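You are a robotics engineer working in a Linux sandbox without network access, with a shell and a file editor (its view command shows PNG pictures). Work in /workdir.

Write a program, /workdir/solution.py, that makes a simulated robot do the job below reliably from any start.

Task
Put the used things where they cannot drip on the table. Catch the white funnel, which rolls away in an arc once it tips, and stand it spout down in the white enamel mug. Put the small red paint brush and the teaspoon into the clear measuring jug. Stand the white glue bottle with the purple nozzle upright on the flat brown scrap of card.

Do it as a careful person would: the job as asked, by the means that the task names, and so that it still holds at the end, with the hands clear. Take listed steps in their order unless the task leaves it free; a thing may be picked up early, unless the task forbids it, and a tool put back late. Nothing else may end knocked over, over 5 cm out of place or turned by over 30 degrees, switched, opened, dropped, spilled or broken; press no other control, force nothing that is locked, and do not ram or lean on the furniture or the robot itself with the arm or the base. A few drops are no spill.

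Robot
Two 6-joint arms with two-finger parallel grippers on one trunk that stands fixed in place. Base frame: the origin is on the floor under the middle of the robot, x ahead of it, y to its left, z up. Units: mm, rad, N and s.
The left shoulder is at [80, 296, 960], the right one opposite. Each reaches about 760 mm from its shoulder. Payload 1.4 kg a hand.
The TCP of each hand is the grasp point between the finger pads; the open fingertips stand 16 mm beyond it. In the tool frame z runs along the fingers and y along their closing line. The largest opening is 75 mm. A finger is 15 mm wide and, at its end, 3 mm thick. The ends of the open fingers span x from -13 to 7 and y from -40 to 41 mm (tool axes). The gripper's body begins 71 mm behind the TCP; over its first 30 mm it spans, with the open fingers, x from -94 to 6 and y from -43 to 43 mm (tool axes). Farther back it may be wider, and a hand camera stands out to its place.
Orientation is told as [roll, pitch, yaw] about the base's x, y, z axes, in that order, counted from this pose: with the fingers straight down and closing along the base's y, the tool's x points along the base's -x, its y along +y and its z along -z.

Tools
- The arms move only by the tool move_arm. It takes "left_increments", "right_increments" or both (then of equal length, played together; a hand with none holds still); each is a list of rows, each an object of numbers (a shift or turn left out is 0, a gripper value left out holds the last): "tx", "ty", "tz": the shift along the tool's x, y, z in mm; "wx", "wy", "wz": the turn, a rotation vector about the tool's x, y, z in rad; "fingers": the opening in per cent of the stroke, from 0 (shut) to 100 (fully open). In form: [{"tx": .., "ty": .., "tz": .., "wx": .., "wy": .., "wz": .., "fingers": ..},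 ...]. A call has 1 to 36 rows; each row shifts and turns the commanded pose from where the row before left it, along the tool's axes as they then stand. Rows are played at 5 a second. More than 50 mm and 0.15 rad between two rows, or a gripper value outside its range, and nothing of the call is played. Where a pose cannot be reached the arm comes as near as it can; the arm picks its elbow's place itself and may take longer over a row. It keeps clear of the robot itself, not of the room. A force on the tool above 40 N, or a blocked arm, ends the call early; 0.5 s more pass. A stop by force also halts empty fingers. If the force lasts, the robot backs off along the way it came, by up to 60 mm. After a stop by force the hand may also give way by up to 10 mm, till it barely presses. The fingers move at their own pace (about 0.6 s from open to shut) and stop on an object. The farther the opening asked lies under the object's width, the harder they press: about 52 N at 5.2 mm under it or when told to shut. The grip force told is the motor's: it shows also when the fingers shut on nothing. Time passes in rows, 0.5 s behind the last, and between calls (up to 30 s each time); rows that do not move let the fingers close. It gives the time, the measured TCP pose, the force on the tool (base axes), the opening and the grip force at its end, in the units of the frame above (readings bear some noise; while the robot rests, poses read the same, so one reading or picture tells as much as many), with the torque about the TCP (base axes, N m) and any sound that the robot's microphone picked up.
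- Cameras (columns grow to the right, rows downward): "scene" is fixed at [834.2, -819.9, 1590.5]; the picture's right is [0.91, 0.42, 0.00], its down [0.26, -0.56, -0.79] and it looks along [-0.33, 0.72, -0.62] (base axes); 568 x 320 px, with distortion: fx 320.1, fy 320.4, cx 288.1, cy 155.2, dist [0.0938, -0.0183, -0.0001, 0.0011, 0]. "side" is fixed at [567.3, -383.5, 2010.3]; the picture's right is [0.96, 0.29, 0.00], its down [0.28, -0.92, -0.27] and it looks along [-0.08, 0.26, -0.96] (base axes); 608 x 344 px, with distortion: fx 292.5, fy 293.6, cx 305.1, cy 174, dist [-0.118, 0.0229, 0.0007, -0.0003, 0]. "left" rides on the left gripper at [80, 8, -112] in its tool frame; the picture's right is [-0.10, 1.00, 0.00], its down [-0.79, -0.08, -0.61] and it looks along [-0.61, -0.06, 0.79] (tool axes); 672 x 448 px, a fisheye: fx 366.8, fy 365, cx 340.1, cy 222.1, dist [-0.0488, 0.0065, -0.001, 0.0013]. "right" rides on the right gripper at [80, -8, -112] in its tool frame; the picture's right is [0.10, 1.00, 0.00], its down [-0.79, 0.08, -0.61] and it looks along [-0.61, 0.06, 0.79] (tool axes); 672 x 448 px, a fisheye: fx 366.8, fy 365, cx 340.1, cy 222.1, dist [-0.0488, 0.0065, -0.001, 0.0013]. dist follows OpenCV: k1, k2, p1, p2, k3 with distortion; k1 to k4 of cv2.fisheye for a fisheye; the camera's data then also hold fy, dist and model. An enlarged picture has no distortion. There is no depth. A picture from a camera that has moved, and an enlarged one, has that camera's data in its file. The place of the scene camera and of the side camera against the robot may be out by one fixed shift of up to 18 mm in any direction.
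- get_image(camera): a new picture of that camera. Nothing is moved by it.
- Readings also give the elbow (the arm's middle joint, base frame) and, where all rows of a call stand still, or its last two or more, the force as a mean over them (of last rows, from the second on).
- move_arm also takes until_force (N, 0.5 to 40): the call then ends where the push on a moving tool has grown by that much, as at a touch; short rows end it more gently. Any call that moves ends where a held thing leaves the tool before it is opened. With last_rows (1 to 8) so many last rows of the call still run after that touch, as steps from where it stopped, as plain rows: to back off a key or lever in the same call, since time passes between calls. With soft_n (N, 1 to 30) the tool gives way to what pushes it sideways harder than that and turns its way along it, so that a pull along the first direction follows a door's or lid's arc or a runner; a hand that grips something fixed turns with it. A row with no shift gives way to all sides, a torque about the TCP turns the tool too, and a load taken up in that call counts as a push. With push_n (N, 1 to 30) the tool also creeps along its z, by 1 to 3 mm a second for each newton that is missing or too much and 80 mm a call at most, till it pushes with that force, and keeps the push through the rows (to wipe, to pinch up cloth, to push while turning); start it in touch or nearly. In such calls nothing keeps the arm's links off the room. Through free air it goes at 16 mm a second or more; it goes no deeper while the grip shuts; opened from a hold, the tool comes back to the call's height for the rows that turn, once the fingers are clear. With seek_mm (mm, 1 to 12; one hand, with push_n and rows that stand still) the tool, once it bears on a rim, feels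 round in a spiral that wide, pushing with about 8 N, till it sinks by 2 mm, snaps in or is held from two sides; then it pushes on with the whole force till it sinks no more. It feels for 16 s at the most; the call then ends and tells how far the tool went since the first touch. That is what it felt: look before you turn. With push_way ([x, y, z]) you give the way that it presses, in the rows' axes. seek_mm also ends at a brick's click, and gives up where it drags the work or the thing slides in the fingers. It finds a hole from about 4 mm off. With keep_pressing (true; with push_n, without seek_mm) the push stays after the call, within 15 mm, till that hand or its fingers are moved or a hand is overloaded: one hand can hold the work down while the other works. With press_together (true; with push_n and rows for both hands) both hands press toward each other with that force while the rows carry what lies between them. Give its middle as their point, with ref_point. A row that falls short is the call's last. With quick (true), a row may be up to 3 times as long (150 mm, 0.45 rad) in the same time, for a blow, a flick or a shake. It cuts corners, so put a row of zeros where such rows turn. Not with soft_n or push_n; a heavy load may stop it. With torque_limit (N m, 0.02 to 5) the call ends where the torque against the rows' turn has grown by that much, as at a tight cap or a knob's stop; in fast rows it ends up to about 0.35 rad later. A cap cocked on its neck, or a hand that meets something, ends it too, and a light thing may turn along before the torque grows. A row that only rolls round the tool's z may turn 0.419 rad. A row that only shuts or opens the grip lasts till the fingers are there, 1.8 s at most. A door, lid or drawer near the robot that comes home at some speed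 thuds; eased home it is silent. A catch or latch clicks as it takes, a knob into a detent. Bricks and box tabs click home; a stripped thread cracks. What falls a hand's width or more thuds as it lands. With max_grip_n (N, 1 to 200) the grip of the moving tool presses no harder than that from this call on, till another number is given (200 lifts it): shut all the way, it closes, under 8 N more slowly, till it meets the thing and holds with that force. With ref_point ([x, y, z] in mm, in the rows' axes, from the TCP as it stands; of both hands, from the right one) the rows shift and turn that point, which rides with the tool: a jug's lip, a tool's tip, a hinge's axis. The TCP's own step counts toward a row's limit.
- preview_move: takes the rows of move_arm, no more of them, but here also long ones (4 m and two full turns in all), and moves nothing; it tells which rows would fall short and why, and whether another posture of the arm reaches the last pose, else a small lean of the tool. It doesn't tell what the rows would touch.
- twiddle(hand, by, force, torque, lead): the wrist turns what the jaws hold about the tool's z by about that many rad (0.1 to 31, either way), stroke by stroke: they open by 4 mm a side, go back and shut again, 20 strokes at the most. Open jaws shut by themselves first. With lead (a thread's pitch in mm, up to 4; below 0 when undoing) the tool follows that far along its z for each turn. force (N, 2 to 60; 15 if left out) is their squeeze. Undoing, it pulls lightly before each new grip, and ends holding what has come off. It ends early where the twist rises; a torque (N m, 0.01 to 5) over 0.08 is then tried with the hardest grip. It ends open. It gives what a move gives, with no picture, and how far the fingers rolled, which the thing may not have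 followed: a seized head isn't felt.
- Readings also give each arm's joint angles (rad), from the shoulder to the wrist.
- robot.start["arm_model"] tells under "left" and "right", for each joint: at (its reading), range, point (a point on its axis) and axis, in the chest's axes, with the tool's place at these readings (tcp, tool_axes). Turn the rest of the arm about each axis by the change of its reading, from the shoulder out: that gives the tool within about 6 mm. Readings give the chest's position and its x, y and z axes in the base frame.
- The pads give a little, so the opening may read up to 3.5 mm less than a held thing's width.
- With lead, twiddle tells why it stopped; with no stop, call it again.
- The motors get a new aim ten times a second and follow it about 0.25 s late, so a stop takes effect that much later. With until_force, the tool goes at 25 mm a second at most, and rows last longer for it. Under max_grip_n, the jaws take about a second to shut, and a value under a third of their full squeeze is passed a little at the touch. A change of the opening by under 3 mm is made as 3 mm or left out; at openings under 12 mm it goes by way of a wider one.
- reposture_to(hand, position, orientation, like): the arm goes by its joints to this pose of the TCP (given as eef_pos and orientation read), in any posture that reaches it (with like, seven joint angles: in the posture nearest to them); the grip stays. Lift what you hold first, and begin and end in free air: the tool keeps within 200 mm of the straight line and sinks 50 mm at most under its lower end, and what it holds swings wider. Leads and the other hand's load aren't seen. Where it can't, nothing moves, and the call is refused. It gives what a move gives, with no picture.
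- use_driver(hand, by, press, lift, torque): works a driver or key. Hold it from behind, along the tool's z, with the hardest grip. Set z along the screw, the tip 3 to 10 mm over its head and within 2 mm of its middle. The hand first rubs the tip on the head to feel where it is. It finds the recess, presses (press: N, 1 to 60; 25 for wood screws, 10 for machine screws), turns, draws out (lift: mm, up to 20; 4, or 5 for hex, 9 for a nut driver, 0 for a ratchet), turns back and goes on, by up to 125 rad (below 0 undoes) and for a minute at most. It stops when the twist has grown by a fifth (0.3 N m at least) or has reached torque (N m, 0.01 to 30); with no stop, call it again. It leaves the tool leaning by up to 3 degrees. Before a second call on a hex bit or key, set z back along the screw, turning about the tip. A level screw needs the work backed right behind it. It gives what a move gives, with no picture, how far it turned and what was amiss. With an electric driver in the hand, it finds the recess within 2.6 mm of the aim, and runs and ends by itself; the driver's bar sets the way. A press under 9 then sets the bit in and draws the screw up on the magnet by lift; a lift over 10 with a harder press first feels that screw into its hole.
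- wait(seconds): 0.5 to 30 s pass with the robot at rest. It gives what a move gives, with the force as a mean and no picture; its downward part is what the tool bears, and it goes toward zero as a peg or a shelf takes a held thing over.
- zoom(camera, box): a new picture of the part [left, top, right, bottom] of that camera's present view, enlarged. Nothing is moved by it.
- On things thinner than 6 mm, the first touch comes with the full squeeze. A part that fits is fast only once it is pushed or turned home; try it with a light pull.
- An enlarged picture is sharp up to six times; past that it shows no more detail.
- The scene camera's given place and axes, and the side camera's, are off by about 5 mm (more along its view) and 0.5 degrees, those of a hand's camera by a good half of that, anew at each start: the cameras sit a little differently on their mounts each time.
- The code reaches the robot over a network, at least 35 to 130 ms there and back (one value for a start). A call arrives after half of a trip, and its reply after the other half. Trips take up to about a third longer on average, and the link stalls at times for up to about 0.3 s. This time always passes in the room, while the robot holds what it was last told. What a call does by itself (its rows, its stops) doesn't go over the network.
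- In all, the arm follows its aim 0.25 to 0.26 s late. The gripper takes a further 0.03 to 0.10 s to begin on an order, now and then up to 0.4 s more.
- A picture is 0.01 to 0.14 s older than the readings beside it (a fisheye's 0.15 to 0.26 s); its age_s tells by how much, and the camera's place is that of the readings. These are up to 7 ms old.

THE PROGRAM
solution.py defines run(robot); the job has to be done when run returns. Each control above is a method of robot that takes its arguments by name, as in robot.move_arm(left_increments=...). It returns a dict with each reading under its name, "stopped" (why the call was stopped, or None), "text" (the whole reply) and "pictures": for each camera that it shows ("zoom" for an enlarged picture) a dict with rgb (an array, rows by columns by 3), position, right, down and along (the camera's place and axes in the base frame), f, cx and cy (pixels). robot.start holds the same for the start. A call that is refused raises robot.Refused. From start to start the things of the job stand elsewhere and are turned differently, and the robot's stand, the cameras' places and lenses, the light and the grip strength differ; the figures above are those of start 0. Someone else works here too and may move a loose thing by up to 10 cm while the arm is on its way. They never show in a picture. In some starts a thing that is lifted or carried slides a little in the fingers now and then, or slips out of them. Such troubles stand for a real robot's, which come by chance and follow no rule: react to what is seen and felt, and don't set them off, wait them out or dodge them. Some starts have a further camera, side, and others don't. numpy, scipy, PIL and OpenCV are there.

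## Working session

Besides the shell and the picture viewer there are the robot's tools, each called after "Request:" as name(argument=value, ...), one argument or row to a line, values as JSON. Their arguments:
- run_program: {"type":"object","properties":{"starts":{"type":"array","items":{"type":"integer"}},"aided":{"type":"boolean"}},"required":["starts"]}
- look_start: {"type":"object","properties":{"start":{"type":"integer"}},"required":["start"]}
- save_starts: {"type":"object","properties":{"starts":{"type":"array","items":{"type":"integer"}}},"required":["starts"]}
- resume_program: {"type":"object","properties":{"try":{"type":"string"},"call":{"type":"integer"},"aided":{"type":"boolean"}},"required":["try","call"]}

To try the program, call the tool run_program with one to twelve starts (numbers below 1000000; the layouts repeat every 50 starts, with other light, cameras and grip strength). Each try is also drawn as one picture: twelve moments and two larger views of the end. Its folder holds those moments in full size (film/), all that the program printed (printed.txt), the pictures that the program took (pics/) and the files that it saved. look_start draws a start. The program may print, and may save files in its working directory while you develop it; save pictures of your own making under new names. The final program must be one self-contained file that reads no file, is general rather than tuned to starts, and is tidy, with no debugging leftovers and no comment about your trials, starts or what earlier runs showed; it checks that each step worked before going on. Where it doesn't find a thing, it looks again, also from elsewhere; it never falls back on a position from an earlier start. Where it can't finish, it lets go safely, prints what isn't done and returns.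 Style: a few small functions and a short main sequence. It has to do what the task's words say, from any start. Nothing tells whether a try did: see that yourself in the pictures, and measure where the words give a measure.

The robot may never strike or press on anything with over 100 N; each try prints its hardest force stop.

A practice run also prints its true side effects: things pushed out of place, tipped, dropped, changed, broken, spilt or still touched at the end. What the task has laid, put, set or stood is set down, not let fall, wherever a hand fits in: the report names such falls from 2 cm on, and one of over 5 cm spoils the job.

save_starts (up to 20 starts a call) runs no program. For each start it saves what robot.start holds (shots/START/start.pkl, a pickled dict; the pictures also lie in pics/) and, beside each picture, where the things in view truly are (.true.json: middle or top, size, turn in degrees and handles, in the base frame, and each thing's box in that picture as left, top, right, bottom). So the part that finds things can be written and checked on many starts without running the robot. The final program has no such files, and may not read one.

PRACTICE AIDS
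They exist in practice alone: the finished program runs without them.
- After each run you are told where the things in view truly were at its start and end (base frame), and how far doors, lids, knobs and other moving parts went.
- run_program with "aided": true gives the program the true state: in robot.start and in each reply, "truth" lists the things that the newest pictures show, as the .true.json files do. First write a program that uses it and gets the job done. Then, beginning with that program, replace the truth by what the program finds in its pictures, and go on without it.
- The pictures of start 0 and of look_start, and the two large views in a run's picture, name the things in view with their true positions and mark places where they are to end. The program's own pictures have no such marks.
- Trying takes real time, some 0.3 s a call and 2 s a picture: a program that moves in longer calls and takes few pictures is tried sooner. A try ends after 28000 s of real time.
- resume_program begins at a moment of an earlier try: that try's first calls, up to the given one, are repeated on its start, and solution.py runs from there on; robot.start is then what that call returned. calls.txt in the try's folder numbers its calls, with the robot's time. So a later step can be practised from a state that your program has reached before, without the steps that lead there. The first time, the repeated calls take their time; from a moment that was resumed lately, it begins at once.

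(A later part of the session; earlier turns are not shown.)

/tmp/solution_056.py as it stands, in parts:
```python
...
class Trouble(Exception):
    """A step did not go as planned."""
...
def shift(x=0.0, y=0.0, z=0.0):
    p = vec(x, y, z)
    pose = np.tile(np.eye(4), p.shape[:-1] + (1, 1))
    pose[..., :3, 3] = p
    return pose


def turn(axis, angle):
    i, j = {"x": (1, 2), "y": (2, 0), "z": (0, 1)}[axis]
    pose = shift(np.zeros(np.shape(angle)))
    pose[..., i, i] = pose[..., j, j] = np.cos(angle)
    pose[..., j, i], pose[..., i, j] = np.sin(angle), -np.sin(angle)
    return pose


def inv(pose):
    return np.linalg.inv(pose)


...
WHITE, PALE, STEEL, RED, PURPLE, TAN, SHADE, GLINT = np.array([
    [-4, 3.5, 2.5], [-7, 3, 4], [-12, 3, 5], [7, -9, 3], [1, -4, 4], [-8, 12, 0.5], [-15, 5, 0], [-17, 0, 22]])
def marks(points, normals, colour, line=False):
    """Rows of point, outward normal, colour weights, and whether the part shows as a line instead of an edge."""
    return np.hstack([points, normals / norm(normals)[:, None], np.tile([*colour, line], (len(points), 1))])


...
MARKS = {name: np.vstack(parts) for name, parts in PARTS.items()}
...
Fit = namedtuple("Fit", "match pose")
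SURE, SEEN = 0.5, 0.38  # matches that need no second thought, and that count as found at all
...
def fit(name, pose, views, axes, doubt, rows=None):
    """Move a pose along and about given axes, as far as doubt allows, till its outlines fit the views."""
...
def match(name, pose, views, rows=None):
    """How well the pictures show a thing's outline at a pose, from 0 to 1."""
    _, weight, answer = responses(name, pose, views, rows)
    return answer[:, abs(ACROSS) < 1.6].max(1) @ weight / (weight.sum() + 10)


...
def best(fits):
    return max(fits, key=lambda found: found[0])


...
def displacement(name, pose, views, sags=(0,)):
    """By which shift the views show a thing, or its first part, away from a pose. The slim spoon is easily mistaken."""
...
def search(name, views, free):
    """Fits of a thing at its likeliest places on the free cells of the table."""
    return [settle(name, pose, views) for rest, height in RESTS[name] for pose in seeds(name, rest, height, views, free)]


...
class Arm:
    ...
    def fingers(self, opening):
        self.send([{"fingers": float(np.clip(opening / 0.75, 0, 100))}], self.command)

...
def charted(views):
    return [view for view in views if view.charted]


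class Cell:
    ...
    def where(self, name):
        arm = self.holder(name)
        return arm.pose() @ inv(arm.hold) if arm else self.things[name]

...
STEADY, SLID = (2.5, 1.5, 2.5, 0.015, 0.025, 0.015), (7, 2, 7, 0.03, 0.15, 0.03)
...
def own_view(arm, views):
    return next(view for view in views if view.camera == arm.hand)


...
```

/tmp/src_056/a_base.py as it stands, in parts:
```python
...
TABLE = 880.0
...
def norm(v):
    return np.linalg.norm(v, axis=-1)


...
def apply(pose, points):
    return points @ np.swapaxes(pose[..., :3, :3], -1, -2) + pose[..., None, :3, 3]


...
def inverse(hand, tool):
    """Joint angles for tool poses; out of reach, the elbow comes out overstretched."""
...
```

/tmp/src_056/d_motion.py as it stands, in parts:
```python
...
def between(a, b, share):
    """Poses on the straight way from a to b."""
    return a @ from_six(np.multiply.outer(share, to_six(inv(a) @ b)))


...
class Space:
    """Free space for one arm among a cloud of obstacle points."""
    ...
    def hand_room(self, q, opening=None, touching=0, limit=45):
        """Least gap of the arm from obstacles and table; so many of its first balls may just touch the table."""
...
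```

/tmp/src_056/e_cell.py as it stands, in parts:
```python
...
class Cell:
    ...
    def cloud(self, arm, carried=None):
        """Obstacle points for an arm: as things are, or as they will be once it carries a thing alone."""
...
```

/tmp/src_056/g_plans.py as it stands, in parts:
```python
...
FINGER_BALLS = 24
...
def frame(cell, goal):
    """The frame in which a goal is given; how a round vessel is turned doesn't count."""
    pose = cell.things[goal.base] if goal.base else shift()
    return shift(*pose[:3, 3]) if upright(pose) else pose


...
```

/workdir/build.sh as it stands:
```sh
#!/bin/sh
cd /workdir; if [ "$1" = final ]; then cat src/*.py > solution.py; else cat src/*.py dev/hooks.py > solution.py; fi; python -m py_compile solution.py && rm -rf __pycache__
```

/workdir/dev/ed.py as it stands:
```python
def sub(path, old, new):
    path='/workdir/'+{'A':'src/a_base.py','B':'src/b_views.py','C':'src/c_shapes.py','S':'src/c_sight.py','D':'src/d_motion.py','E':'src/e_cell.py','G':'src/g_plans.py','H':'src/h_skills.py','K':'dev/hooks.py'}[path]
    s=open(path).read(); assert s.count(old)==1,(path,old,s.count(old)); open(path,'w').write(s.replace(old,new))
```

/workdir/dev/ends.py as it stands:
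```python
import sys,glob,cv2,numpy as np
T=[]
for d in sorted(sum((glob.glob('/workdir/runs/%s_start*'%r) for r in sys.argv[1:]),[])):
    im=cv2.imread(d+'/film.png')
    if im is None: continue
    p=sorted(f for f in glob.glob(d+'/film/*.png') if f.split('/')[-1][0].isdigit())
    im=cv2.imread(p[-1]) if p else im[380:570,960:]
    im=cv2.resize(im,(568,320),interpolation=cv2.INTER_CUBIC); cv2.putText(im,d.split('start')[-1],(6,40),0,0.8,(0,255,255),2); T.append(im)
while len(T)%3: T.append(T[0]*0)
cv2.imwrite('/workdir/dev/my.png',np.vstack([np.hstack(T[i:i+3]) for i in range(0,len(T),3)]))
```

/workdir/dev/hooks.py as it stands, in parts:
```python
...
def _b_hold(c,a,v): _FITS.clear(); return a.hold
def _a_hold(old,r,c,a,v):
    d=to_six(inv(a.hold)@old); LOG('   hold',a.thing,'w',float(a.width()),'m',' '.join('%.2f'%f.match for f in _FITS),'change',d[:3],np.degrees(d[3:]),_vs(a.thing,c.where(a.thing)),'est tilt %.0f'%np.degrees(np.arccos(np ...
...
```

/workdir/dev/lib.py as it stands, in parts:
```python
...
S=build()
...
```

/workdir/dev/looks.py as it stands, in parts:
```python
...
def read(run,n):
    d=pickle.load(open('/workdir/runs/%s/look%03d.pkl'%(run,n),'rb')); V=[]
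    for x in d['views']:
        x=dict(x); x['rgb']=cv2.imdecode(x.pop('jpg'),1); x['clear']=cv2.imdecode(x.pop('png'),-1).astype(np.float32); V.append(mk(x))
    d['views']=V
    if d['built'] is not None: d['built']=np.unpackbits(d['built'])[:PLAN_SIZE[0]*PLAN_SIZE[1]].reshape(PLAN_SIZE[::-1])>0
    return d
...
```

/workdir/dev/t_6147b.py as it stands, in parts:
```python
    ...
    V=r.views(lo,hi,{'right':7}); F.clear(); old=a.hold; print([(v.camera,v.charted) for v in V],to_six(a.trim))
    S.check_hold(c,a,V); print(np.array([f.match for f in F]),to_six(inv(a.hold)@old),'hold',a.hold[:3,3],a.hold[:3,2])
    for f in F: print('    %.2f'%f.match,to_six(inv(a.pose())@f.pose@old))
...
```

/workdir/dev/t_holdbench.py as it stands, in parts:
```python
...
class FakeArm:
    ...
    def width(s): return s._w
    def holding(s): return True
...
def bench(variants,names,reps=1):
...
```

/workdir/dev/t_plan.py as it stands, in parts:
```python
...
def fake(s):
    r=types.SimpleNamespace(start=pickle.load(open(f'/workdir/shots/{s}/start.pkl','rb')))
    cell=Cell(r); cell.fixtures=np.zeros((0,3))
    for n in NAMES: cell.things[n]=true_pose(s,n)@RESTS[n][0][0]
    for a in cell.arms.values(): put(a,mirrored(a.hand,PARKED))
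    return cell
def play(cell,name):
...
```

```bash
cd /workdir/dev; export OMP_NUM_THREADS=1; python3 - <<'E'
from ed import sub
sub('C','''WHITE, PALE, STEEL, RED, PURPLE, TAN, SHADE, GLINT = np.array([
    [-4, 3.5, 2.5], [-7, 3, 4], [-12, 3, 5], [7, -9, 3], [1, -4, 4], [-8, 12, 0.5], [-15, 5, 0], [-17, 0, 22]])''',
'''WHITE, PALE, STEEL, DARK, RED, PURPLE, TAN, SHADE, GLINT = np.array([
    [-4, 3.5, 2.5], [-7, 3, 4], [-12, 3, 5], [-7, -3, 0], [7, -9, 3], [1, -4, 4], [-8, 12, 0.5], [-15, 5, 0], [-17, 0, 22]])''')
sub('C','''SHAPES = {name''','''HELD_SPOON = marks(*np.hsplit(MARKS["spoon"][:, :6], 2), DARK)  # lifted, it mirrors the table and shows by its darkness
SHAPES = {name''')
sub('H','''def check_hold(cell, arm, views):
    """See that the thing is still held, and how it now sits between the fingers."""
    if not arm.holding():
        raise Trouble(f"the {arm.thing} is no longer held")
    if arm.thing == "bottle" and arm.width() < 37:  # it narrows upward, so the opening tells how far it has slid
        arm.hold = shift(z=max(np.interp(arm.width(), (27, 37), (129, 109)) - arm.hold[2, 3], 0)) @ arm.hold
    own = own_view(arm, views)
    if not own.charted:
        sags = (0, 12, 24) if arm.thing == "bottle" else (0,)
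        change = displacement(arm.thing, cell.where(arm.thing), charted(views), sags).pose
        arm.trim, own.pose = change @ arm.trim, change @ own.pose
    tool, views = arm.pose(), [view for view in views if view.charted or view is own]
    found = fit(arm.thing, tool @ inv(arm.hold), views, tool, STEADY)
    for pivot in (0, 0.15, -0.15, 0.4, -0.4):
        if found.match < SURE or not pivot:
            score, pose = fit(arm.thing, tool @ turn("y", pivot) @ inv(arm.hold), views, tool, SLID)
            if abs(pivot) > 0.2:  # the hand's own camera sees this turn edge-on, so the others have to confirm it
                score = min(score, match(arm.thing, pose, [view for view in views if view is not own]))
            found = best([found, Fit(score - 0.06 - 0.2 * abs(pivot) - 0.4 * max(0.55 - score, 0), pose)])
    if found.match > (0.42 if arm.thing == "spoon" else 0.25):
        arm.hold = inv(found.pose) @ tool
''','''def trim_arm(arm, own, change):
    """Correct an arm's pose by how a thing shows displaced, unless the chart has done so."""
    if not own.charted:
        arm.trim, own.pose = change @ arm.trim, change @ own.pose


def refit_spoon(arm, own, others):
    """The hand's own camera sees the thin spoon's swing about the pads edge-on, so the other cameras judge that."""
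    swings = np.arange(-5, 6) * 0.09
    poses = arm.pose() @ turn("y", swings) @ inv(arm.hold)
    fits = [fit("spoon", pose, others, shift(), (4, 4, 3, 0, 0, 0), HELD_SPOON) for pose in poses]
    k = np.argmax([found.match for found in fits] - 0.2 * abs(swings) - 0.05 * (swings != 0))
    if fits[k].match > 0.42:
        arm.hold = inv(poses[k]) @ arm.pose()
        trim_arm(arm, own, fits[k].pose @ inv(poses[k]))
    tool = arm.pose()
    found = fit("spoon", tool @ inv(arm.hold), others + [own], tool, (4.5, 2, 4.5, *STEADY[3:]), HELD_SPOON)
    if found.match > 0.42:
        arm.hold = inv(found.pose) @ tool


def refit(arm, own, others):
    """Fit the hold on a bulky thing; a slide has to fit clearly better than the hold as it was."""
    if arm.thing == "bottle" and arm.width() < 37:  # it narrows upward, so the opening tells how far it has slid
        arm.hold = shift(z=max(np.interp(arm.width(), (27, 37), (129, 109)) - arm.hold[2, 3], 0)) @ arm.hold
    sags = (0, 12, 24) if arm.thing == "bottle" else (0,)
    trim_arm(arm, own, displacement(arm.thing, arm.pose() @ inv(arm.hold), others, sags).pose)
    tool, views = arm.pose(), others + [own]
    found = fit(arm.thing, tool @ inv(arm.hold), views, tool, STEADY)
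    for swing in (0, 0.15, -0.15):
        if found.match < SURE or not swing:
            score, pose = fit(arm.thing, tool @ turn("y", swing) @ inv(arm.hold), views, tool, SLID)
            found = best([found, Fit(score - 0.06 - 0.2 * abs(swing) - 0.4 * max(0.55 - score, 0), pose)])
    if found.match > 0.25:
        arm.hold = inv(found.pose) @ tool


def check_hold(arm, views):
    """See that the thing is still held, and how it now sits between the fingers."""
    if not arm.holding():
        raise Trouble(f"the {arm.thing} is no longer held")
    own = own_view(arm, views)
    (refit_spoon if arm.thing == "spoon" else refit)(arm, own, [view for view in charted(views) if view is not own])
''')
sub('H','check_hold(cell, giver, views)','check_hold(giver, views)')
sub('H','check_hold(cell, job.arm, views)','check_hold(job.arm, views)')
sub('H','check_hold(cell, arm, cell.look','check_hold(arm, cell.look')
sub('H','''    if not own.charted:
        arm.trim = inv(found.pose) @ arm.trim
    return''','''    trim_arm(arm, own, inv(found.pose))
    return''')
sub('K','def _b_hold(c,a,v):','def _b_hold(a,v):')
sub('K','''def _a_hold(old,r,c,a,v):
''','''def _a_hold(old,r,a,v):
    c=_CELL[0]
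''')
E
cat > t_hb2.py <<'E'
from t_holdbench import *
import importlib.util
sp=importlib.util.spec_from_file_location('old','/tmp/solution_056.py'); O=importlib.util.module_from_spec(sp); sp.loader.exec_module(O)
def old(c,a,V): O.check_hold(c,a,V)
def new(c,a,V): S.check_hold(a,V)
bench([none,old,new],sys.argv[1].split(','))
E
time (python3 t_hb2.py funnel > /tmp/o1 & python3 t_hb2.py brush,bottle,spoon > /tmp/o2; wait); cat /tmp/o1 /tmp/o2 | cut -c1-120 | awk 'NR<400' | grep -v "^0" ; cat /tmp/o1 /tmp/o2 | grep "^0" | python3 -c "
import sys,re
for l in sys.stdin:
    v=[float(x) for x in re.search(r'\[(.*)\]',l)[1].split()]
    if abs(v[1]-v[2])>4: print(l,end='')"
```

```text
funnel other 408
   none       [ 4.5  6.7  9.4 14.3 23.6] mean 5.34
   old        [ 3.6  5.8  7.9 11.1 16.5] mean 4.47
   new        [ 3.8  5.7  7.9 11.2 16.7] mean 4.47
brush other 95
   none       [ 3.1  4.2  5.8  7.9 20. ] mean 3.58
   old        [2.7 3.5 4.4 5.5 7.7] mean 2.83
   new        [2.8 3.6 4.3 5.5 7.1] mean 2.82
brush hover 59
   none       [ 6.9  8.5 12.2 15.6 21.5] mean 7.36
   old        [ 5.5  7.6  9.5 14.8 27.5] mean 6.36
   new        [ 5.6  8.2  9.7 12.4 27.2] mean 6.53
bottle other 216
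   none       [ 6.6 10.2 16.9 26.8 56. ] mean 8.92
   old        [ 5.2  7.3  9.5 11.5 26.2] mean 5.47
   new        [ 5.2  7.3  9.4 11.5 26. ] mean 5.48
spoon other 200
   none       [ 3.1  4.4  6.6  9.6 19. ] mean 3.67
   old        [ 2.5  3.8  5.3  7.5 11.5] mean 2.91
   new        [ 3.3  5.1  7.7 11.5 14.1] mean 3.99
spoon hover 66
   none       [ 5.4  7.5 14.7 19.2 24.3] mean 6.88
   old        [ 5.8  8.8 14.8 19.2 24.3] mean 7.25
   new        [ 5.2  6.9 10.8 20.2 25.3] mean 6.29
022_start104 28 spoon True [ 3. 16.  4.]
022_start104 29 spoon True [16. 16. 25.]
022_start104 30 spoon True [20. 20. 11.]
022_start104 31 spoon True [15. 15. 20.]
022_start118 30 spoon True [16. 16.  7.]
022_start119 32 spoon True [15. 15.  4.]
027_start135 22 spoon True [19. 19. 12.]
028_start147 16 brush True [ 8. 15.  9.]
029_start201 26 spoon True [15. 15. 10.]
038_start6117 31 spoon False [ 5.  4. 14.]
046_start319 24 spoon True [14. 14.  4.]
046_start328 47 spoon True [ 7. 14.  5.]
real	2m16.469s
user	3m47.081s
sys	0m0.810s
```

```bash
cd /workdir/dev; export OMP_NUM_THREADS=1; cat > t_hb3.py <<'E'
from t_holdbench import *
def var(label,rows,dbt,two=False):
    def f(c,arm,V):
        own=S.own_view(arm,V); others=[v for v in charted(V) if v is not own]
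        swings = np.arange(-5, 6) * 0.09
        poses = arm.pose() @ turn("y", swings) @ inv(arm.hold)
        fits = [fit("spoon", pose, others, shift(), (4, 4, 3, 0, 0, 0), HELD_SPOON) for pose in poses]
        k = np.argmax([found.match for found in fits] - 0.2 * abs(swings) - 0.05 * (swings != 0))
        if fits[k].match > 0.42:
            arm.hold = inv(poses[k]) @ arm.pose()
            trim_arm(arm, own, fits[k].pose @ inv(poses[k]))
        tool = arm.pose()
        found = fit("spoon", tool @ inv(arm.hold), others + [own], tool, dbt, rows)
        if two:
            s,p=fit("spoon", tool @ inv(arm.hold), others + [own], tool, (7,2,7,*STEADY[3:]), rows)
            found=best([found,Fit(s-0.06-0.4*max(0.55-s,0),p)])
        if found.match > 0.42: arm.hold = inv(found.pose) @ tool
    f.__name__=label; return f
M=(4.5,2,4.5,*STEADY[3:]); L=(3.5,1.5,3.5,*STEADY[3:])
bench([[var('steelM',None,M),var('steelL',None,L),var('steel2',None,STEADY,True)],[var('darkL',HELD_SPOON,L),var('darkS',HELD_SPOON,STEADY),var('dark2',HELD_SPOON,STEADY,True)]][int(sys.argv[1])],['spoon'])
E
time (python3 t_hb3.py 0 > /tmp/o1 & python3 t_hb3.py 1 > /tmp/o2; wait); cat /tmp/o1 /tmp/o2
```

```text
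spoon other 200
   steelM     [ 2.7  3.8  5.8 12.2 22.5] mean 3.30
   steelL     [ 2.7  3.9  5.7 10.3 13. ] mean 3.20
   steel2     [ 2.4  4.   5.9 11.1 15.4] mean 3.17
spoon hover 66
   steelM     [ 5.6  8.7 11.7 16.1 24.3] mean 7.03
   steelL     [ 4.7  7.7 12.4 15.9 24.3] mean 6.50
   steel2     [ 4.8  7.2 11.9 16.1 24.3] mean 6.18
022_start104 29 spoon True [20. 16. 20.]
022_start104 31 spoon True [15. 15. 15.]
022_start118 30 spoon True [16. 16. 16.]
022_start119 31 spoon True [13. 15. 13.]
025_start133 23 spoon True [24. 24. 24.]
027_start135 22 spoon True [14. 14. 14.]
027_start137 33 spoon False [ 6. 10. 15.]
028_start143 29 spoon True [ 6. 14.  5.]
029_start201 25 spoon False [14. 10. 14.]
029_start203 23 spoon False [ 3.  3. 15.]
030_start229 25 spoon False [13. 12. 13.]
030_start242 34 spoon False [22.  8.  8.]
spoon other 200
   darkL      [ 3.3  5.2  7.3 11.2 24.8] mean 4.02
   darkS      [ 3.2  4.6  6.9 10.1 13. ] mean 3.66
   dark2      [ 3.   4.6  7.4 12.7 17.6] mean 3.82
spoon hover 66
   darkL      [ 4.7  7.3 11.  16.1 24.3] mean 6.14
   darkS      [ 4.7  8.  11.8 16.1 24.3] mean 6.28
   dark2      [ 4.7  6.8 10.9 16.1 24.3] mean 5.98
022_start104 29 spoon True [21. 20. 20.]
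022_start104 31 spoon True [15. 15. 15.]
022_start118 30 spoon True [16. 16. 16.]
022_start119 31 spoon True [11. 14. 11.]
025_start133 23 spoon True [24. 24. 24.]
025_start134 22 spoon False [ 7.  6. 14.]
027_start137 33 spoon False [ 5. 10. 15.]
028_start143 29 spoon True [ 4. 14.  4.]
029_start201 25 spoon False [14. 10. 14.]
029_start203 23 spoon False [11.  5. 15.]
030_start242 34 spoon False [25.  8. 10.]
032_start242 14 spoon False [ 8.  9. 13.]
038_start6117 31 spoon False [13.  4.  4.]
046_start388 30 spoon False [ 7.  8. 18.]
real	1m56.118s
user	3m47.459s
sys	0m0.332s
```

```bash
cd /workdir/dev; export OMP_NUM_THREADS=1; python3 - <<'E'
from ed import sub
sub('H','(4.5, 2, 4.5, *STEADY[3:]), HELD_SPOON)','(3.5, 1.5, 3.5, *STEADY[3:]))')
E
sed -i 's/S.check_hold(c,a,V)/S.check_hold(a,V)/; s/^    for f in F: print.*//' t_6147b.py; python3 t_6147b.py
```

```text
jug [ 689.69 -282.56  880.  ]
seek 0.42 [ 418.11 -127.49  887.03] [0.95 0.31 0.  ] [-0. -0.  1.]
[('left', True), ('right', True), ('side', True), ('scene', True)] match 0.54 [ 408.66 -129.3   887.03] [0.96 0.29 0.  ] [-0. -0.  1.] trim [ 5.97 -6.94 -3.43 -0.01 -0.   -0.  ]
[('left', True), ('right', True), ('side', True), ('scene', True)] match 0.56 [ 409.8  -128.97  887.03] [0.96 0.29 0.  ] [-0. -0.  1.] trim [ 4.64 -8.26 -3.4  -0.01 -0.   -0.  ]
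[('left', True), ('right', True), ('side', True), ('scene', True)] [ 4.45 -8.04 -3.38 -0.01 -0.   -0.  ]
[0.32 0.33 0.3  0.22 0.19 0.22 0.16 0.14 0.19 0.21 0.26 0.45] [ 0.77  2.92 -3.46  0.    0.01  0.01] hold [  4.94  -1.28 104.1 ] [-0.99  0.01  0.12]
[('left', True), ('right', False), ('side', True), ('scene', True), ('scene', True)] [ 4.45 -8.04 -3.38 -0.01 -0.   -0.  ]
[0.29 0.26 0.6  0.56 0.67 0.27 0.36 0.31 0.34 0.21 0.22 0.45] [-2.84  0.1  -1.88  0.   -0.09  0.03] hold [  2.99  -1.07 101.31] [-1.    0.01  0.03]
in jug frame [-55.06  -0.31 182.68] [ 0.33 -0.02  0.94] trim [ 9.79 -8.6  -4.58 -0.01 -0.   -0.  ]
jug [ 689.44 -283.23  880.  ]
```

View /workdir/dev/my.png

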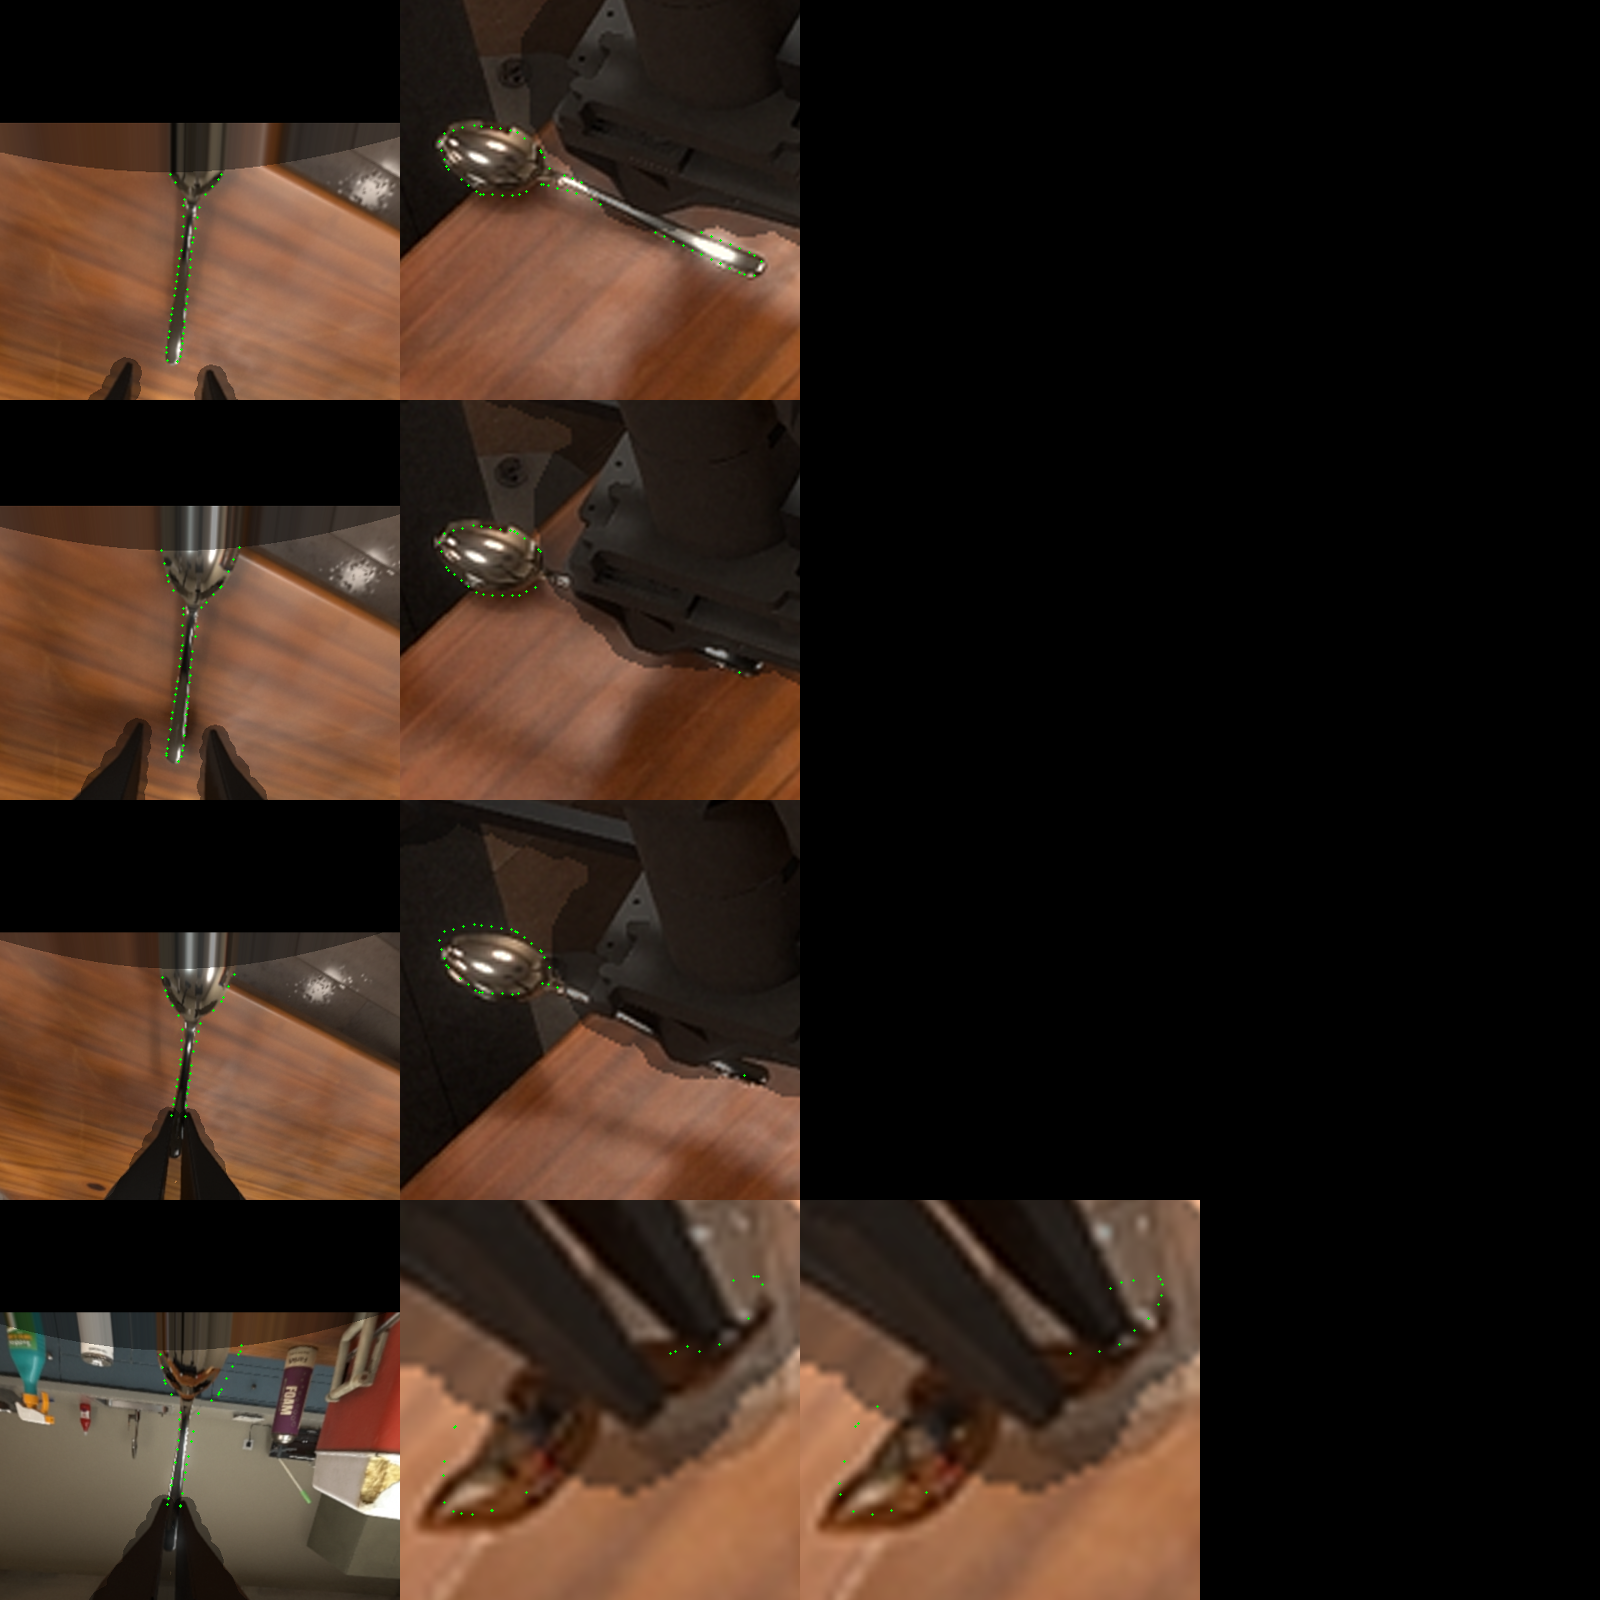

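```bash
cd /workdir/dev; export OMP_NUM_THREADS=1; cat > t_entry2.py <<'E'
from t_plan import *
import t_plan
R=[]; ch=S.choose
def choose_(cell,name):
    j=ch(cell,name)
    if j.goal.base=='jug':
        F=frame(cell,j.goal); tools=between(j.down@j.hold,j.above@j.hold,np.linspace(0,1,30)); way=F@tools@inv(j.hold)
        P=apply(way,SHAPES[name]); jug=apply(cell.things['jug'],SHAPES['jug']); rim=jug[jug[:,2]>TABLE+135]
        tip=apply(way,SHAPES[name][SHAPES[name][:,2]<30])
        a=cKDTree(rim).query(tip)[0].min(); b=cKDTree(apply(cell.things['brush'],SHAPES['brush'])).query(P)[0].min() if name=='spoon' else 0
        w=cKDTree(jug[jug[:,2]>TABLE+12]).query(P)[0].min()
        h=Space(j.arm,cell.cloud(j.arm,name)).hand_room(inverse(j.arm.hand,way@j.hold),10,FINGER_BALLS).min()
        ext=[]
        for p in (0,-0.3,0.3):
            T=(tools@turn('y',p)@inv(j.hold))[:,:3,3]; k=np.argmin(abs(T[:,2]-144)); ext.append(norm(T[k,:2]))
        R.append((name,a,b,w,h,j.down[2,3],j.merit,*ext,norm(j.down[:2,3])))
    return j
t_plan.choose=choose_; n=0
for s in range(int(sys.argv[1]),int(sys.argv[2])):
    cell=fake(s); cell.things['funnel']=cell.things['mug']@shift(z=5); o=[play(cell,n) for n in('brush','spoon')]
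    n+=sum('tab' in y for x in o for y in x)
    if any('FAIL' in x for x in o): print(s,o)
print('lays',n)
for n in('brush','spoon'):
    A=np.array([r[1:] for r in R if r[0]==n]); print(n,len(A),'tip-rim, brush, wall, hand, z, merit, entry offset 0/-0.3/+0.3, offset down'); print(np.percentile(A,[0,10,50,90,100],axis=0).round())
E
time (python3 t_entry2.py 0 25 > /tmp/o1 & python3 t_entry2.py 25 50 > /tmp/o2; wait); cat /tmp/o1 /tmp/o2
```

```text
lays 23
brush 25 tip-rim, brush, wall, hand, z, merit, entry offset 0/-0.3/+0.3, offset down
[[23.  0. 12. 14.  8. 14.  1. 20. 20.  1.]
 [27.  0. 16. 15.  8. 20.  4. 45. 27.  4.]
 [32.  0. 22. 19.  8. 25. 13. 57. 32. 13.]
 [37.  0. 27. 22. 15. 28. 22. 63. 43. 22.]
 [38.  0. 31. 30. 18. 28. 25. 68. 72. 25.]]
spoon 25 tip-rim, brush, wall, hand, z, merit, entry offset 0/-0.3/+0.3, offset down
[[17.  9. 12. 11.  8.  5.  0.  5. 28.  1.]
 [22. 11. 17. 13. 12. 12. 10.  7. 39. 10.]
 [31. 13. 25. 15. 20. 17. 18. 22. 53. 18.]
 [38. 18. 34. 17. 26. 24. 31. 36. 66. 31.]
 [43. 22. 38. 18. 28. 27. 36. 46. 73. 36.]]
lays 25
brush 25 tip-rim, brush, wall, hand, z, merit, entry offset 0/-0.3/+0.3, offset down
[[25.  0. 14. 14.  8. 21.  7. 50. 22.  7.]
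 [29.  0. 17. 14.  8. 24.  9. 53. 27.  9.]
 [32.  0. 22. 20.  8. 27. 14. 58. 31. 14.]
 [35.  0. 24. 22. 14. 28. 18. 62. 36. 18.]
 [37.  0. 24. 23. 19. 28. 23. 68. 38. 23.]]
spoon 25 tip-rim, brush, wall, hand, z, merit, entry offset 0/-0.3/+0.3, offset down
[[17.  9. 10.  7.  8.  2.  4.  5. 29.  4.]
 [21. 11. 15. 11. 12. 11. 13.  9. 40. 13.]
 [29. 14. 24. 14. 19. 19. 22. 16. 58. 22.]
 [38. 23. 32. 16. 24. 23. 33. 37. 69. 33.]
 [41. 31. 34. 22. 28. 25. 38. 46. 71. 38.]]
real	6m20.008s
user	12m7.404s
sys	0m0.923s
```

```bash
cd /workdir; ./build.sh final; awk 'length>125{print FILENAME": "FNR": "length}' solution.py; python3 -m pyflakes solution.py 2>&1 | head; python3 - <<'E'
import ast,re
s=open('/workdir/solution.py').read(); t=ast.parse(s)
names=[n.name for n in ast.walk(t) if isinstance(n,(ast.FunctionDef,ast.ClassDef))]+[x.id for n in t.body if isinstance(n,ast.Assign) for tt in n.targets for x in ast.walk(tt) if isinstance(x,ast.Name)]
print([n for n in names if len(re.findall(r'\b'+n+r'\b',s))<2], len(s.split('\n')))
E
```

```text
python3.13: No module named pyflakes
['run', '__call__'] 1533
```

Request:
run_program(
  starts=[6148,6149,6150,6151,6152,6153],
)

```text
start 6148: the program ran to its end; ended at 571 s after 498 calls; force stops 0; side effects: none; picture: runs/058_start6148/film.png
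truly, at the start (base frame, mm): funnel middle [491.0, 127.0, 942.0], turned -146.0 degrees; enamel mug middle [596.0, 289.0, 920.0], turned 179.0 degrees; paint brush middle [407.0, -257.0, 887.0], turned 160.0 degrees; measuring jug middle [618.0, -276.0, 952.0], turned -140.0 degrees; teaspoon middle [420.0, -140.0, 887.0], turned -141.0 degrees; glue bottle middle [484.0, 316.0, 967.0], turned 170.0 degrees; scrap card middle [679.0, 90.0, 881.0], turned -90.0 degrees; sanding block middle [430.0, -650.0, 895.0], turned -90.0 degrees
truly, at the end (base frame, mm): funnel middle [606.0, 296.0, 946.0], turned 134.0 degrees; enamel mug middle [596.0, 289.0, 920.0], turned 179.0 degrees; paint brush middle [661.0, -269.0, 969.0], turned 172.0 degrees; measuring jug middle [618.0, -276.0, 952.0], turned -140.0 degrees; teaspoon middle [644.0, -246.0, 944.0], turned -166.0 degrees; glue bottle middle [682.0, 91.0, 970.0], turned 163.0 degrees; scrap card middle [679.0, 90.0, 881.0], turned -90.0 degrees; sanding block middle [430.0, -650.0, 895.0], turned -90.0 degrees
truly, parts that move: cooler latch turns from 0 (shut) to 90 (open) degrees: -0 at the start, -0 to -0 on the way, -0 at the end; tool case clasp turns from 0 (shut) to 75 (open) degrees: 0 at the start, 0 to 0 on the way, 0 at the end; plain end carrying handle turns from 0 (shut) to 168 (open) degrees: -0 at the start, -0 to -0 on the way, -0 at the end; tool case lid turns from 0 (shut) to 105 (open) degrees: -0 at the start, -0 to -0 on the way, -0 at the end; cooler lid turns from 0 (shut) to 100 (open) degrees: -0 at the start, -0 to -0 on the way, -0 at the end; drain end carrying handle turns from 0 (shut) to 168 (open) degrees: -0 at the start, -0 to -0 on the way, -0 at the end
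deliver spoon - the right arm stopped: stopped in row 6 (right hand): the held thing left the tool; the commanded pose is now the measured one

start 6149: the program ran to its end; ended at 510 s after 484 calls; force stops 0; side effects: none; picture: runs/058_start6149/film.png
truly, at the start (base frame, mm): funnel middle [551.0, 37.0, 942.0], turned -35.0 degrees; enamel mug middle [633.0, 249.0, 920.0], turned -24.0 degrees; paint brush middle [480.0, -455.0, 887.0], turned -118.0 degrees; measuring jug middle [733.0, -430.0, 952.0], turned -79.0 degrees; teaspoon middle [581.0, -189.0, 887.0], turned -42.0 degrees; glue bottle middle [407.0, 155.0, 967.0], turned -15.0 degrees; scrap card middle [729.0, 40.0, 881.0], turned -90.0 degrees; sanding block middle [480.0, -700.0, 895.0], turned -90.0 degrees
truly, at the end (base frame, mm): funnel middle [628.0, 258.0, 946.0], turned 21.0 degrees; enamel mug middle [633.0, 249.0, 920.0], turned -24.0 degrees; paint brush middle [768.0, -417.0, 971.0], turned -173.0 degrees; measuring jug middle [731.0, -431.0, 952.0], turned -77.0 degrees; teaspoon middle [750.0, -428.0, 948.0], turned 167.0 degrees; glue bottle middle [717.0, 44.0, 970.0], turned -27.0 degrees; scrap card middle [729.0, 40.0, 881.0], turned -90.0 degrees
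truly, parts that move: cooler latch turns from 0 (shut) to 90 (open) degrees: -0 at the start, -0 to -0 on the way, -0 at the end; tool case clasp turns from 0 (shut) to 75 (open) degrees: 0 at the start, 0 to 0 on the way, 0 at the end; tool case lid turns from 0 (shut) to 105 (open) degrees: -0 at the start, -0 to -0 on the way, -0 at the end; plain end carrying handle turns from 0 (shut) to 168 (open) degrees: -0 at the start, -0 to -0 on the way, -0 at the end; cooler lid turns from 0 (shut) to 100 (open) degrees: -0 at the start, -0 to -0 on the way, -0 at the end; drain end carrying handle turns from 0 (shut) to 168 (open) degrees: -0 at the start, -0 to -0 on the way, -0 at the end

start 6150: the program ran to its end; ended at 464 s after 405 calls; force stops 0; side effects: none; picture: runs/058_start6150/film.png
truly, at the start (base frame, mm): funnel middle [595.0, -95.0, 942.0], turned -54.0 degrees; enamel mug middle [624.0, 219.0, 920.0], turned 32.0 degrees; paint brush middle [488.0, -423.0, 887.0], turned 99.0 degrees; measuring jug middle [689.0, -387.0, 952.0], turned -26.0 degrees; teaspoon middle [414.0, -131.0, 887.0], turned 118.0 degrees; glue bottle middle [436.0, 322.0, 967.0], turned -177.0 degrees; scrap card middle [729.0, 40.0, 881.0], turned -90.0 degrees; sanding block middle [480.0, -700.0, 895.0], turned -90.0 degrees
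truly, at the end (base frame, mm): funnel middle [602.0, 202.0, 946.0], turned -129.0 degrees; enamel mug middle [624.0, 219.0, 920.0], turned 32.0 degrees; paint brush middle [711.0, -376.0, 970.0], turned -173.0 degrees; measuring jug middle [689.0, -387.0, 952.0], turned -26.0 degrees; teaspoon middle [690.0, -392.0, 944.0], turned 167.0 degrees; glue bottle middle [732.0, 42.0, 970.0], turned 131.0 degrees; scrap card middle [729.0, 40.0, 881.0], turned -90.0 degrees
truly, parts that move: cooler latch turns from 0 (shut) to 90 (open) degrees: -0 at the start, -0 to -0 on the way, -0 at the end; tool case clasp turns from 0 (shut) to 75 (open) degrees: 0 at the start, 0 to 0 on the way, 0 at the end; plain end carrying handle turns from 0 (shut) to 168 (open) degrees: -0 at the start, -0 to -0 on the way, -0 at the end; tool case lid turns from 0 (shut) to 105 (open) degrees: -0 at the start, -0 to -0 on the way, -0 at the end; cooler lid turns from 0 (shut) to 100 (open) degrees: -0 at the start, -0 to -0 on the way, -0 at the end; drain end carrying handle turns from 0 (shut) to 168 (open) degrees: -0 at the start, -0 to -0 on the way, -0 at the end

start 6151: the program ran to its end; ended at 532 s after 485 calls; force stops 0; side effects: none; picture: runs/058_start6151/film.png
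truly, at the start (base frame, mm): funnel middle [592.0, -31.0, 942.0], turned -2.0 degrees; enamel mug middle [538.0, 203.0, 920.0], turned -17.0 degrees; paint brush middle [426.0, -382.0, 887.0], turned -75.0 degrees; measuring jug middle [647.0, -275.0, 952.0], turned -158.0 degrees; teaspoon middle [481.0, 38.0, 887.0], turned 85.0 degrees; glue bottle middle [494.0, 313.0, 967.0], turned -120.0 degrees; scrap card middle [729.0, 140.0, 881.0], turned -90.0 degrees; sanding block middle [480.0, -600.0, 895.0], turned -90.0 degrees
truly, at the end (base frame, mm): funnel middle [539.0, 215.0, 945.0], turned 24.0 degrees; enamel mug middle [538.0, 203.0, 920.0], turned -17.0 degrees; paint brush middle [697.0, -272.0, 970.0], turned 175.0 degrees; measuring jug middle [647.0, -275.0, 952.0], turned -158.0 degrees; teaspoon middle [660.0, -268.0, 943.0], turned 174.0 degrees; glue bottle middle [731.0, 143.0, 970.0], turned -75.0 degrees; scrap card middle [729.0, 140.0, 881.0], turned -90.0 degrees; sanding block middle [480.0, -600.0, 895.0], turned -90.0 degrees
truly, parts that move: cooler latch turns from 0 (shut) to 90 (open) degrees: -0 at the start, -0 to -0 on the way, -0 at the end; tool case clasp turns from 0 (shut) to 75 (open) degrees: 0 at the start, 0 to 0 on the way, 0 at the end; plain end carrying handle turns from 0 (shut) to 168 (open) degrees: -0 at the start, -0 to -0 on the way, -0 at the end; cooler lid turns from 0 (shut) to 100 (open) degrees: -0 at the start, -0 to -0 on the way, -0 at the end; drain end carrying handle turns from 0 (shut) to 168 (open) degrees: -0 at the start, -0 to -0 on the way, -0 at the end

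start 6152: the program ran to its end; ended at 553 s after 537 calls; force stops 0; side effects: none; picture: runs/058_start6152/film.png
truly, at the start (base frame, mm): funnel middle [576.0, 155.0, 942.0], turned 42.0 degrees; enamel mug middle [620.0, 360.0, 920.0], turned -123.0 degrees; paint brush middle [454.0, -297.0, 887.0], turned 56.0 degrees; measuring jug middle [712.0, -221.0, 952.0], turned 140.0 degrees; teaspoon middle [580.0, -37.0, 887.0], turned 21.0 degrees; glue bottle middle [491.0, 332.0, 967.0], turned -26.0 degrees; scrap card middle [729.0, 140.0, 881.0], turned -90.0 degrees; sanding block middle [480.0, -600.0, 895.0], turned -90.0 degrees
truly, at the end (base frame, mm): funnel middle [623.0, 364.0, 946.0], turned -129.0 degrees; enamel mug middle [620.0, 360.0, 920.0], turned -123.0 degrees; paint brush middle [760.0, -228.0, 970.0], turned -178.0 degrees; measuring jug middle [712.0, -221.0, 952.0], turned 140.0 degrees; teaspoon middle [737.0, -228.0, 950.0], turned 170.0 degrees; glue bottle middle [726.0, 140.0, 970.0], turned -17.0 degrees; scrap card middle [729.0, 140.0, 881.0], turned -90.0 degrees; sanding block middle [480.0, -600.0, 895.0], turned -90.0 degrees
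truly, parts that move: cooler latch turns from 0 (shut) to 90 (open) degrees: -0 at the start, -0 to -0 on the way, -0 at the end; tool case clasp turns from 0 (shut) to 75 (open) degrees: 0 at the start, 0 to 0 on the way, 0 at the end; plain end carrying handle turns from 0 (shut) to 168 (open) degrees: -0 at the start, -0 to -0 on the way, -0 at the end; cooler lid turns from 0 (shut) to 100 (open) degrees: -0 at the start, -0 to -0 on the way, -0 at the end; drain end carrying handle turns from 0 (shut) to 168 (open) degrees: -0 at the start, -0 to -0 on the way, -0 at the end
deliver spoon - the spoon has moved

start 6153: the program ran to its end; ended at 728 s after 657 calls; force stops 0; side effects: none; picture: runs/058_start6153/film.png
truly, at the start (base frame, mm): funnel middle [395.0, 51.0, 942.0], turned 80.0 degrees; enamel mug middle [583.0, 368.0, 920.0], turned -29.0 degrees; paint brush middle [394.0, -413.0, 887.0], turned -63.0 degrees; measuring jug middle [629.0, -285.0, 952.0], turned 118.0 degrees; teaspoon middle [516.0, -125.0, 887.0], turned -25.0 degrees; glue bottle middle [415.0, 269.0, 967.0], turned 175.0 degrees; scrap card middle [679.0, 140.0, 881.0], turned -90.0 degrees; sanding block middle [430.0, -600.0, 895.0], turned -90.0 degrees
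truly, at the end (base frame, mm): funnel middle [563.0, 381.0, 946.0], turned 149.0 degrees; enamel mug middle [583.0, 368.0, 920.0], turned -29.0 degrees; paint brush middle [675.0, -295.0, 971.0], turned 180.0 degrees; measuring jug middle [629.0, -285.0, 952.0], turned 118.0 degrees; teaspoon middle [635.0, -288.0, 936.0], turned -158.0 degrees; glue bottle middle [683.0, 143.0, 970.0], turned 173.0 degrees; scrap card middle [679.0, 140.0, 881.0], turned -90.0 degrees; sanding block middle [430.0, -600.0, 895.0], turned -90.0 degrees
truly, parts that move: cooler latch turns from 0 (shut) to 90 (open) degrees: -0 at the start, -0 to -0 on the way, -0 at the end; tool case clasp turns from 0 (shut) to 75 (open) degrees: 0 at the start, 0 to 0 on the way, 0 at the end; plain end carrying handle turns from 0 (shut) to 168 (open) degrees: -0 at the start, -0 to -0 on the way, -0 at the end; tool case lid turns from 0 (shut) to 105 (open) degrees: -0 at the start, -0 to -0 on the way, -0 at the end; cooler lid turns from 0 (shut) to 100 (open) degrees: -0 at the start, -0 to -0 on the way, -0 at the end; dial turns from 0 (shut) to 355 (open) degrees: 0 at the start, 0 to 0 on the way, 0 at the end; drain end carrying handle turns from 0 (shut) to 168 (open) degrees: -0 at the start, -0 to -0 on the way, -0 at the end
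deliver funnel - the funnel has moved
deliver spoon - the right arm stopped: stopped in row 12 (right hand): the held thing left the tool; the commanded pose is now the measured one
```

```bash
cd /workdir; python3 dev/ends.py 058
```

```text
(no output)
```

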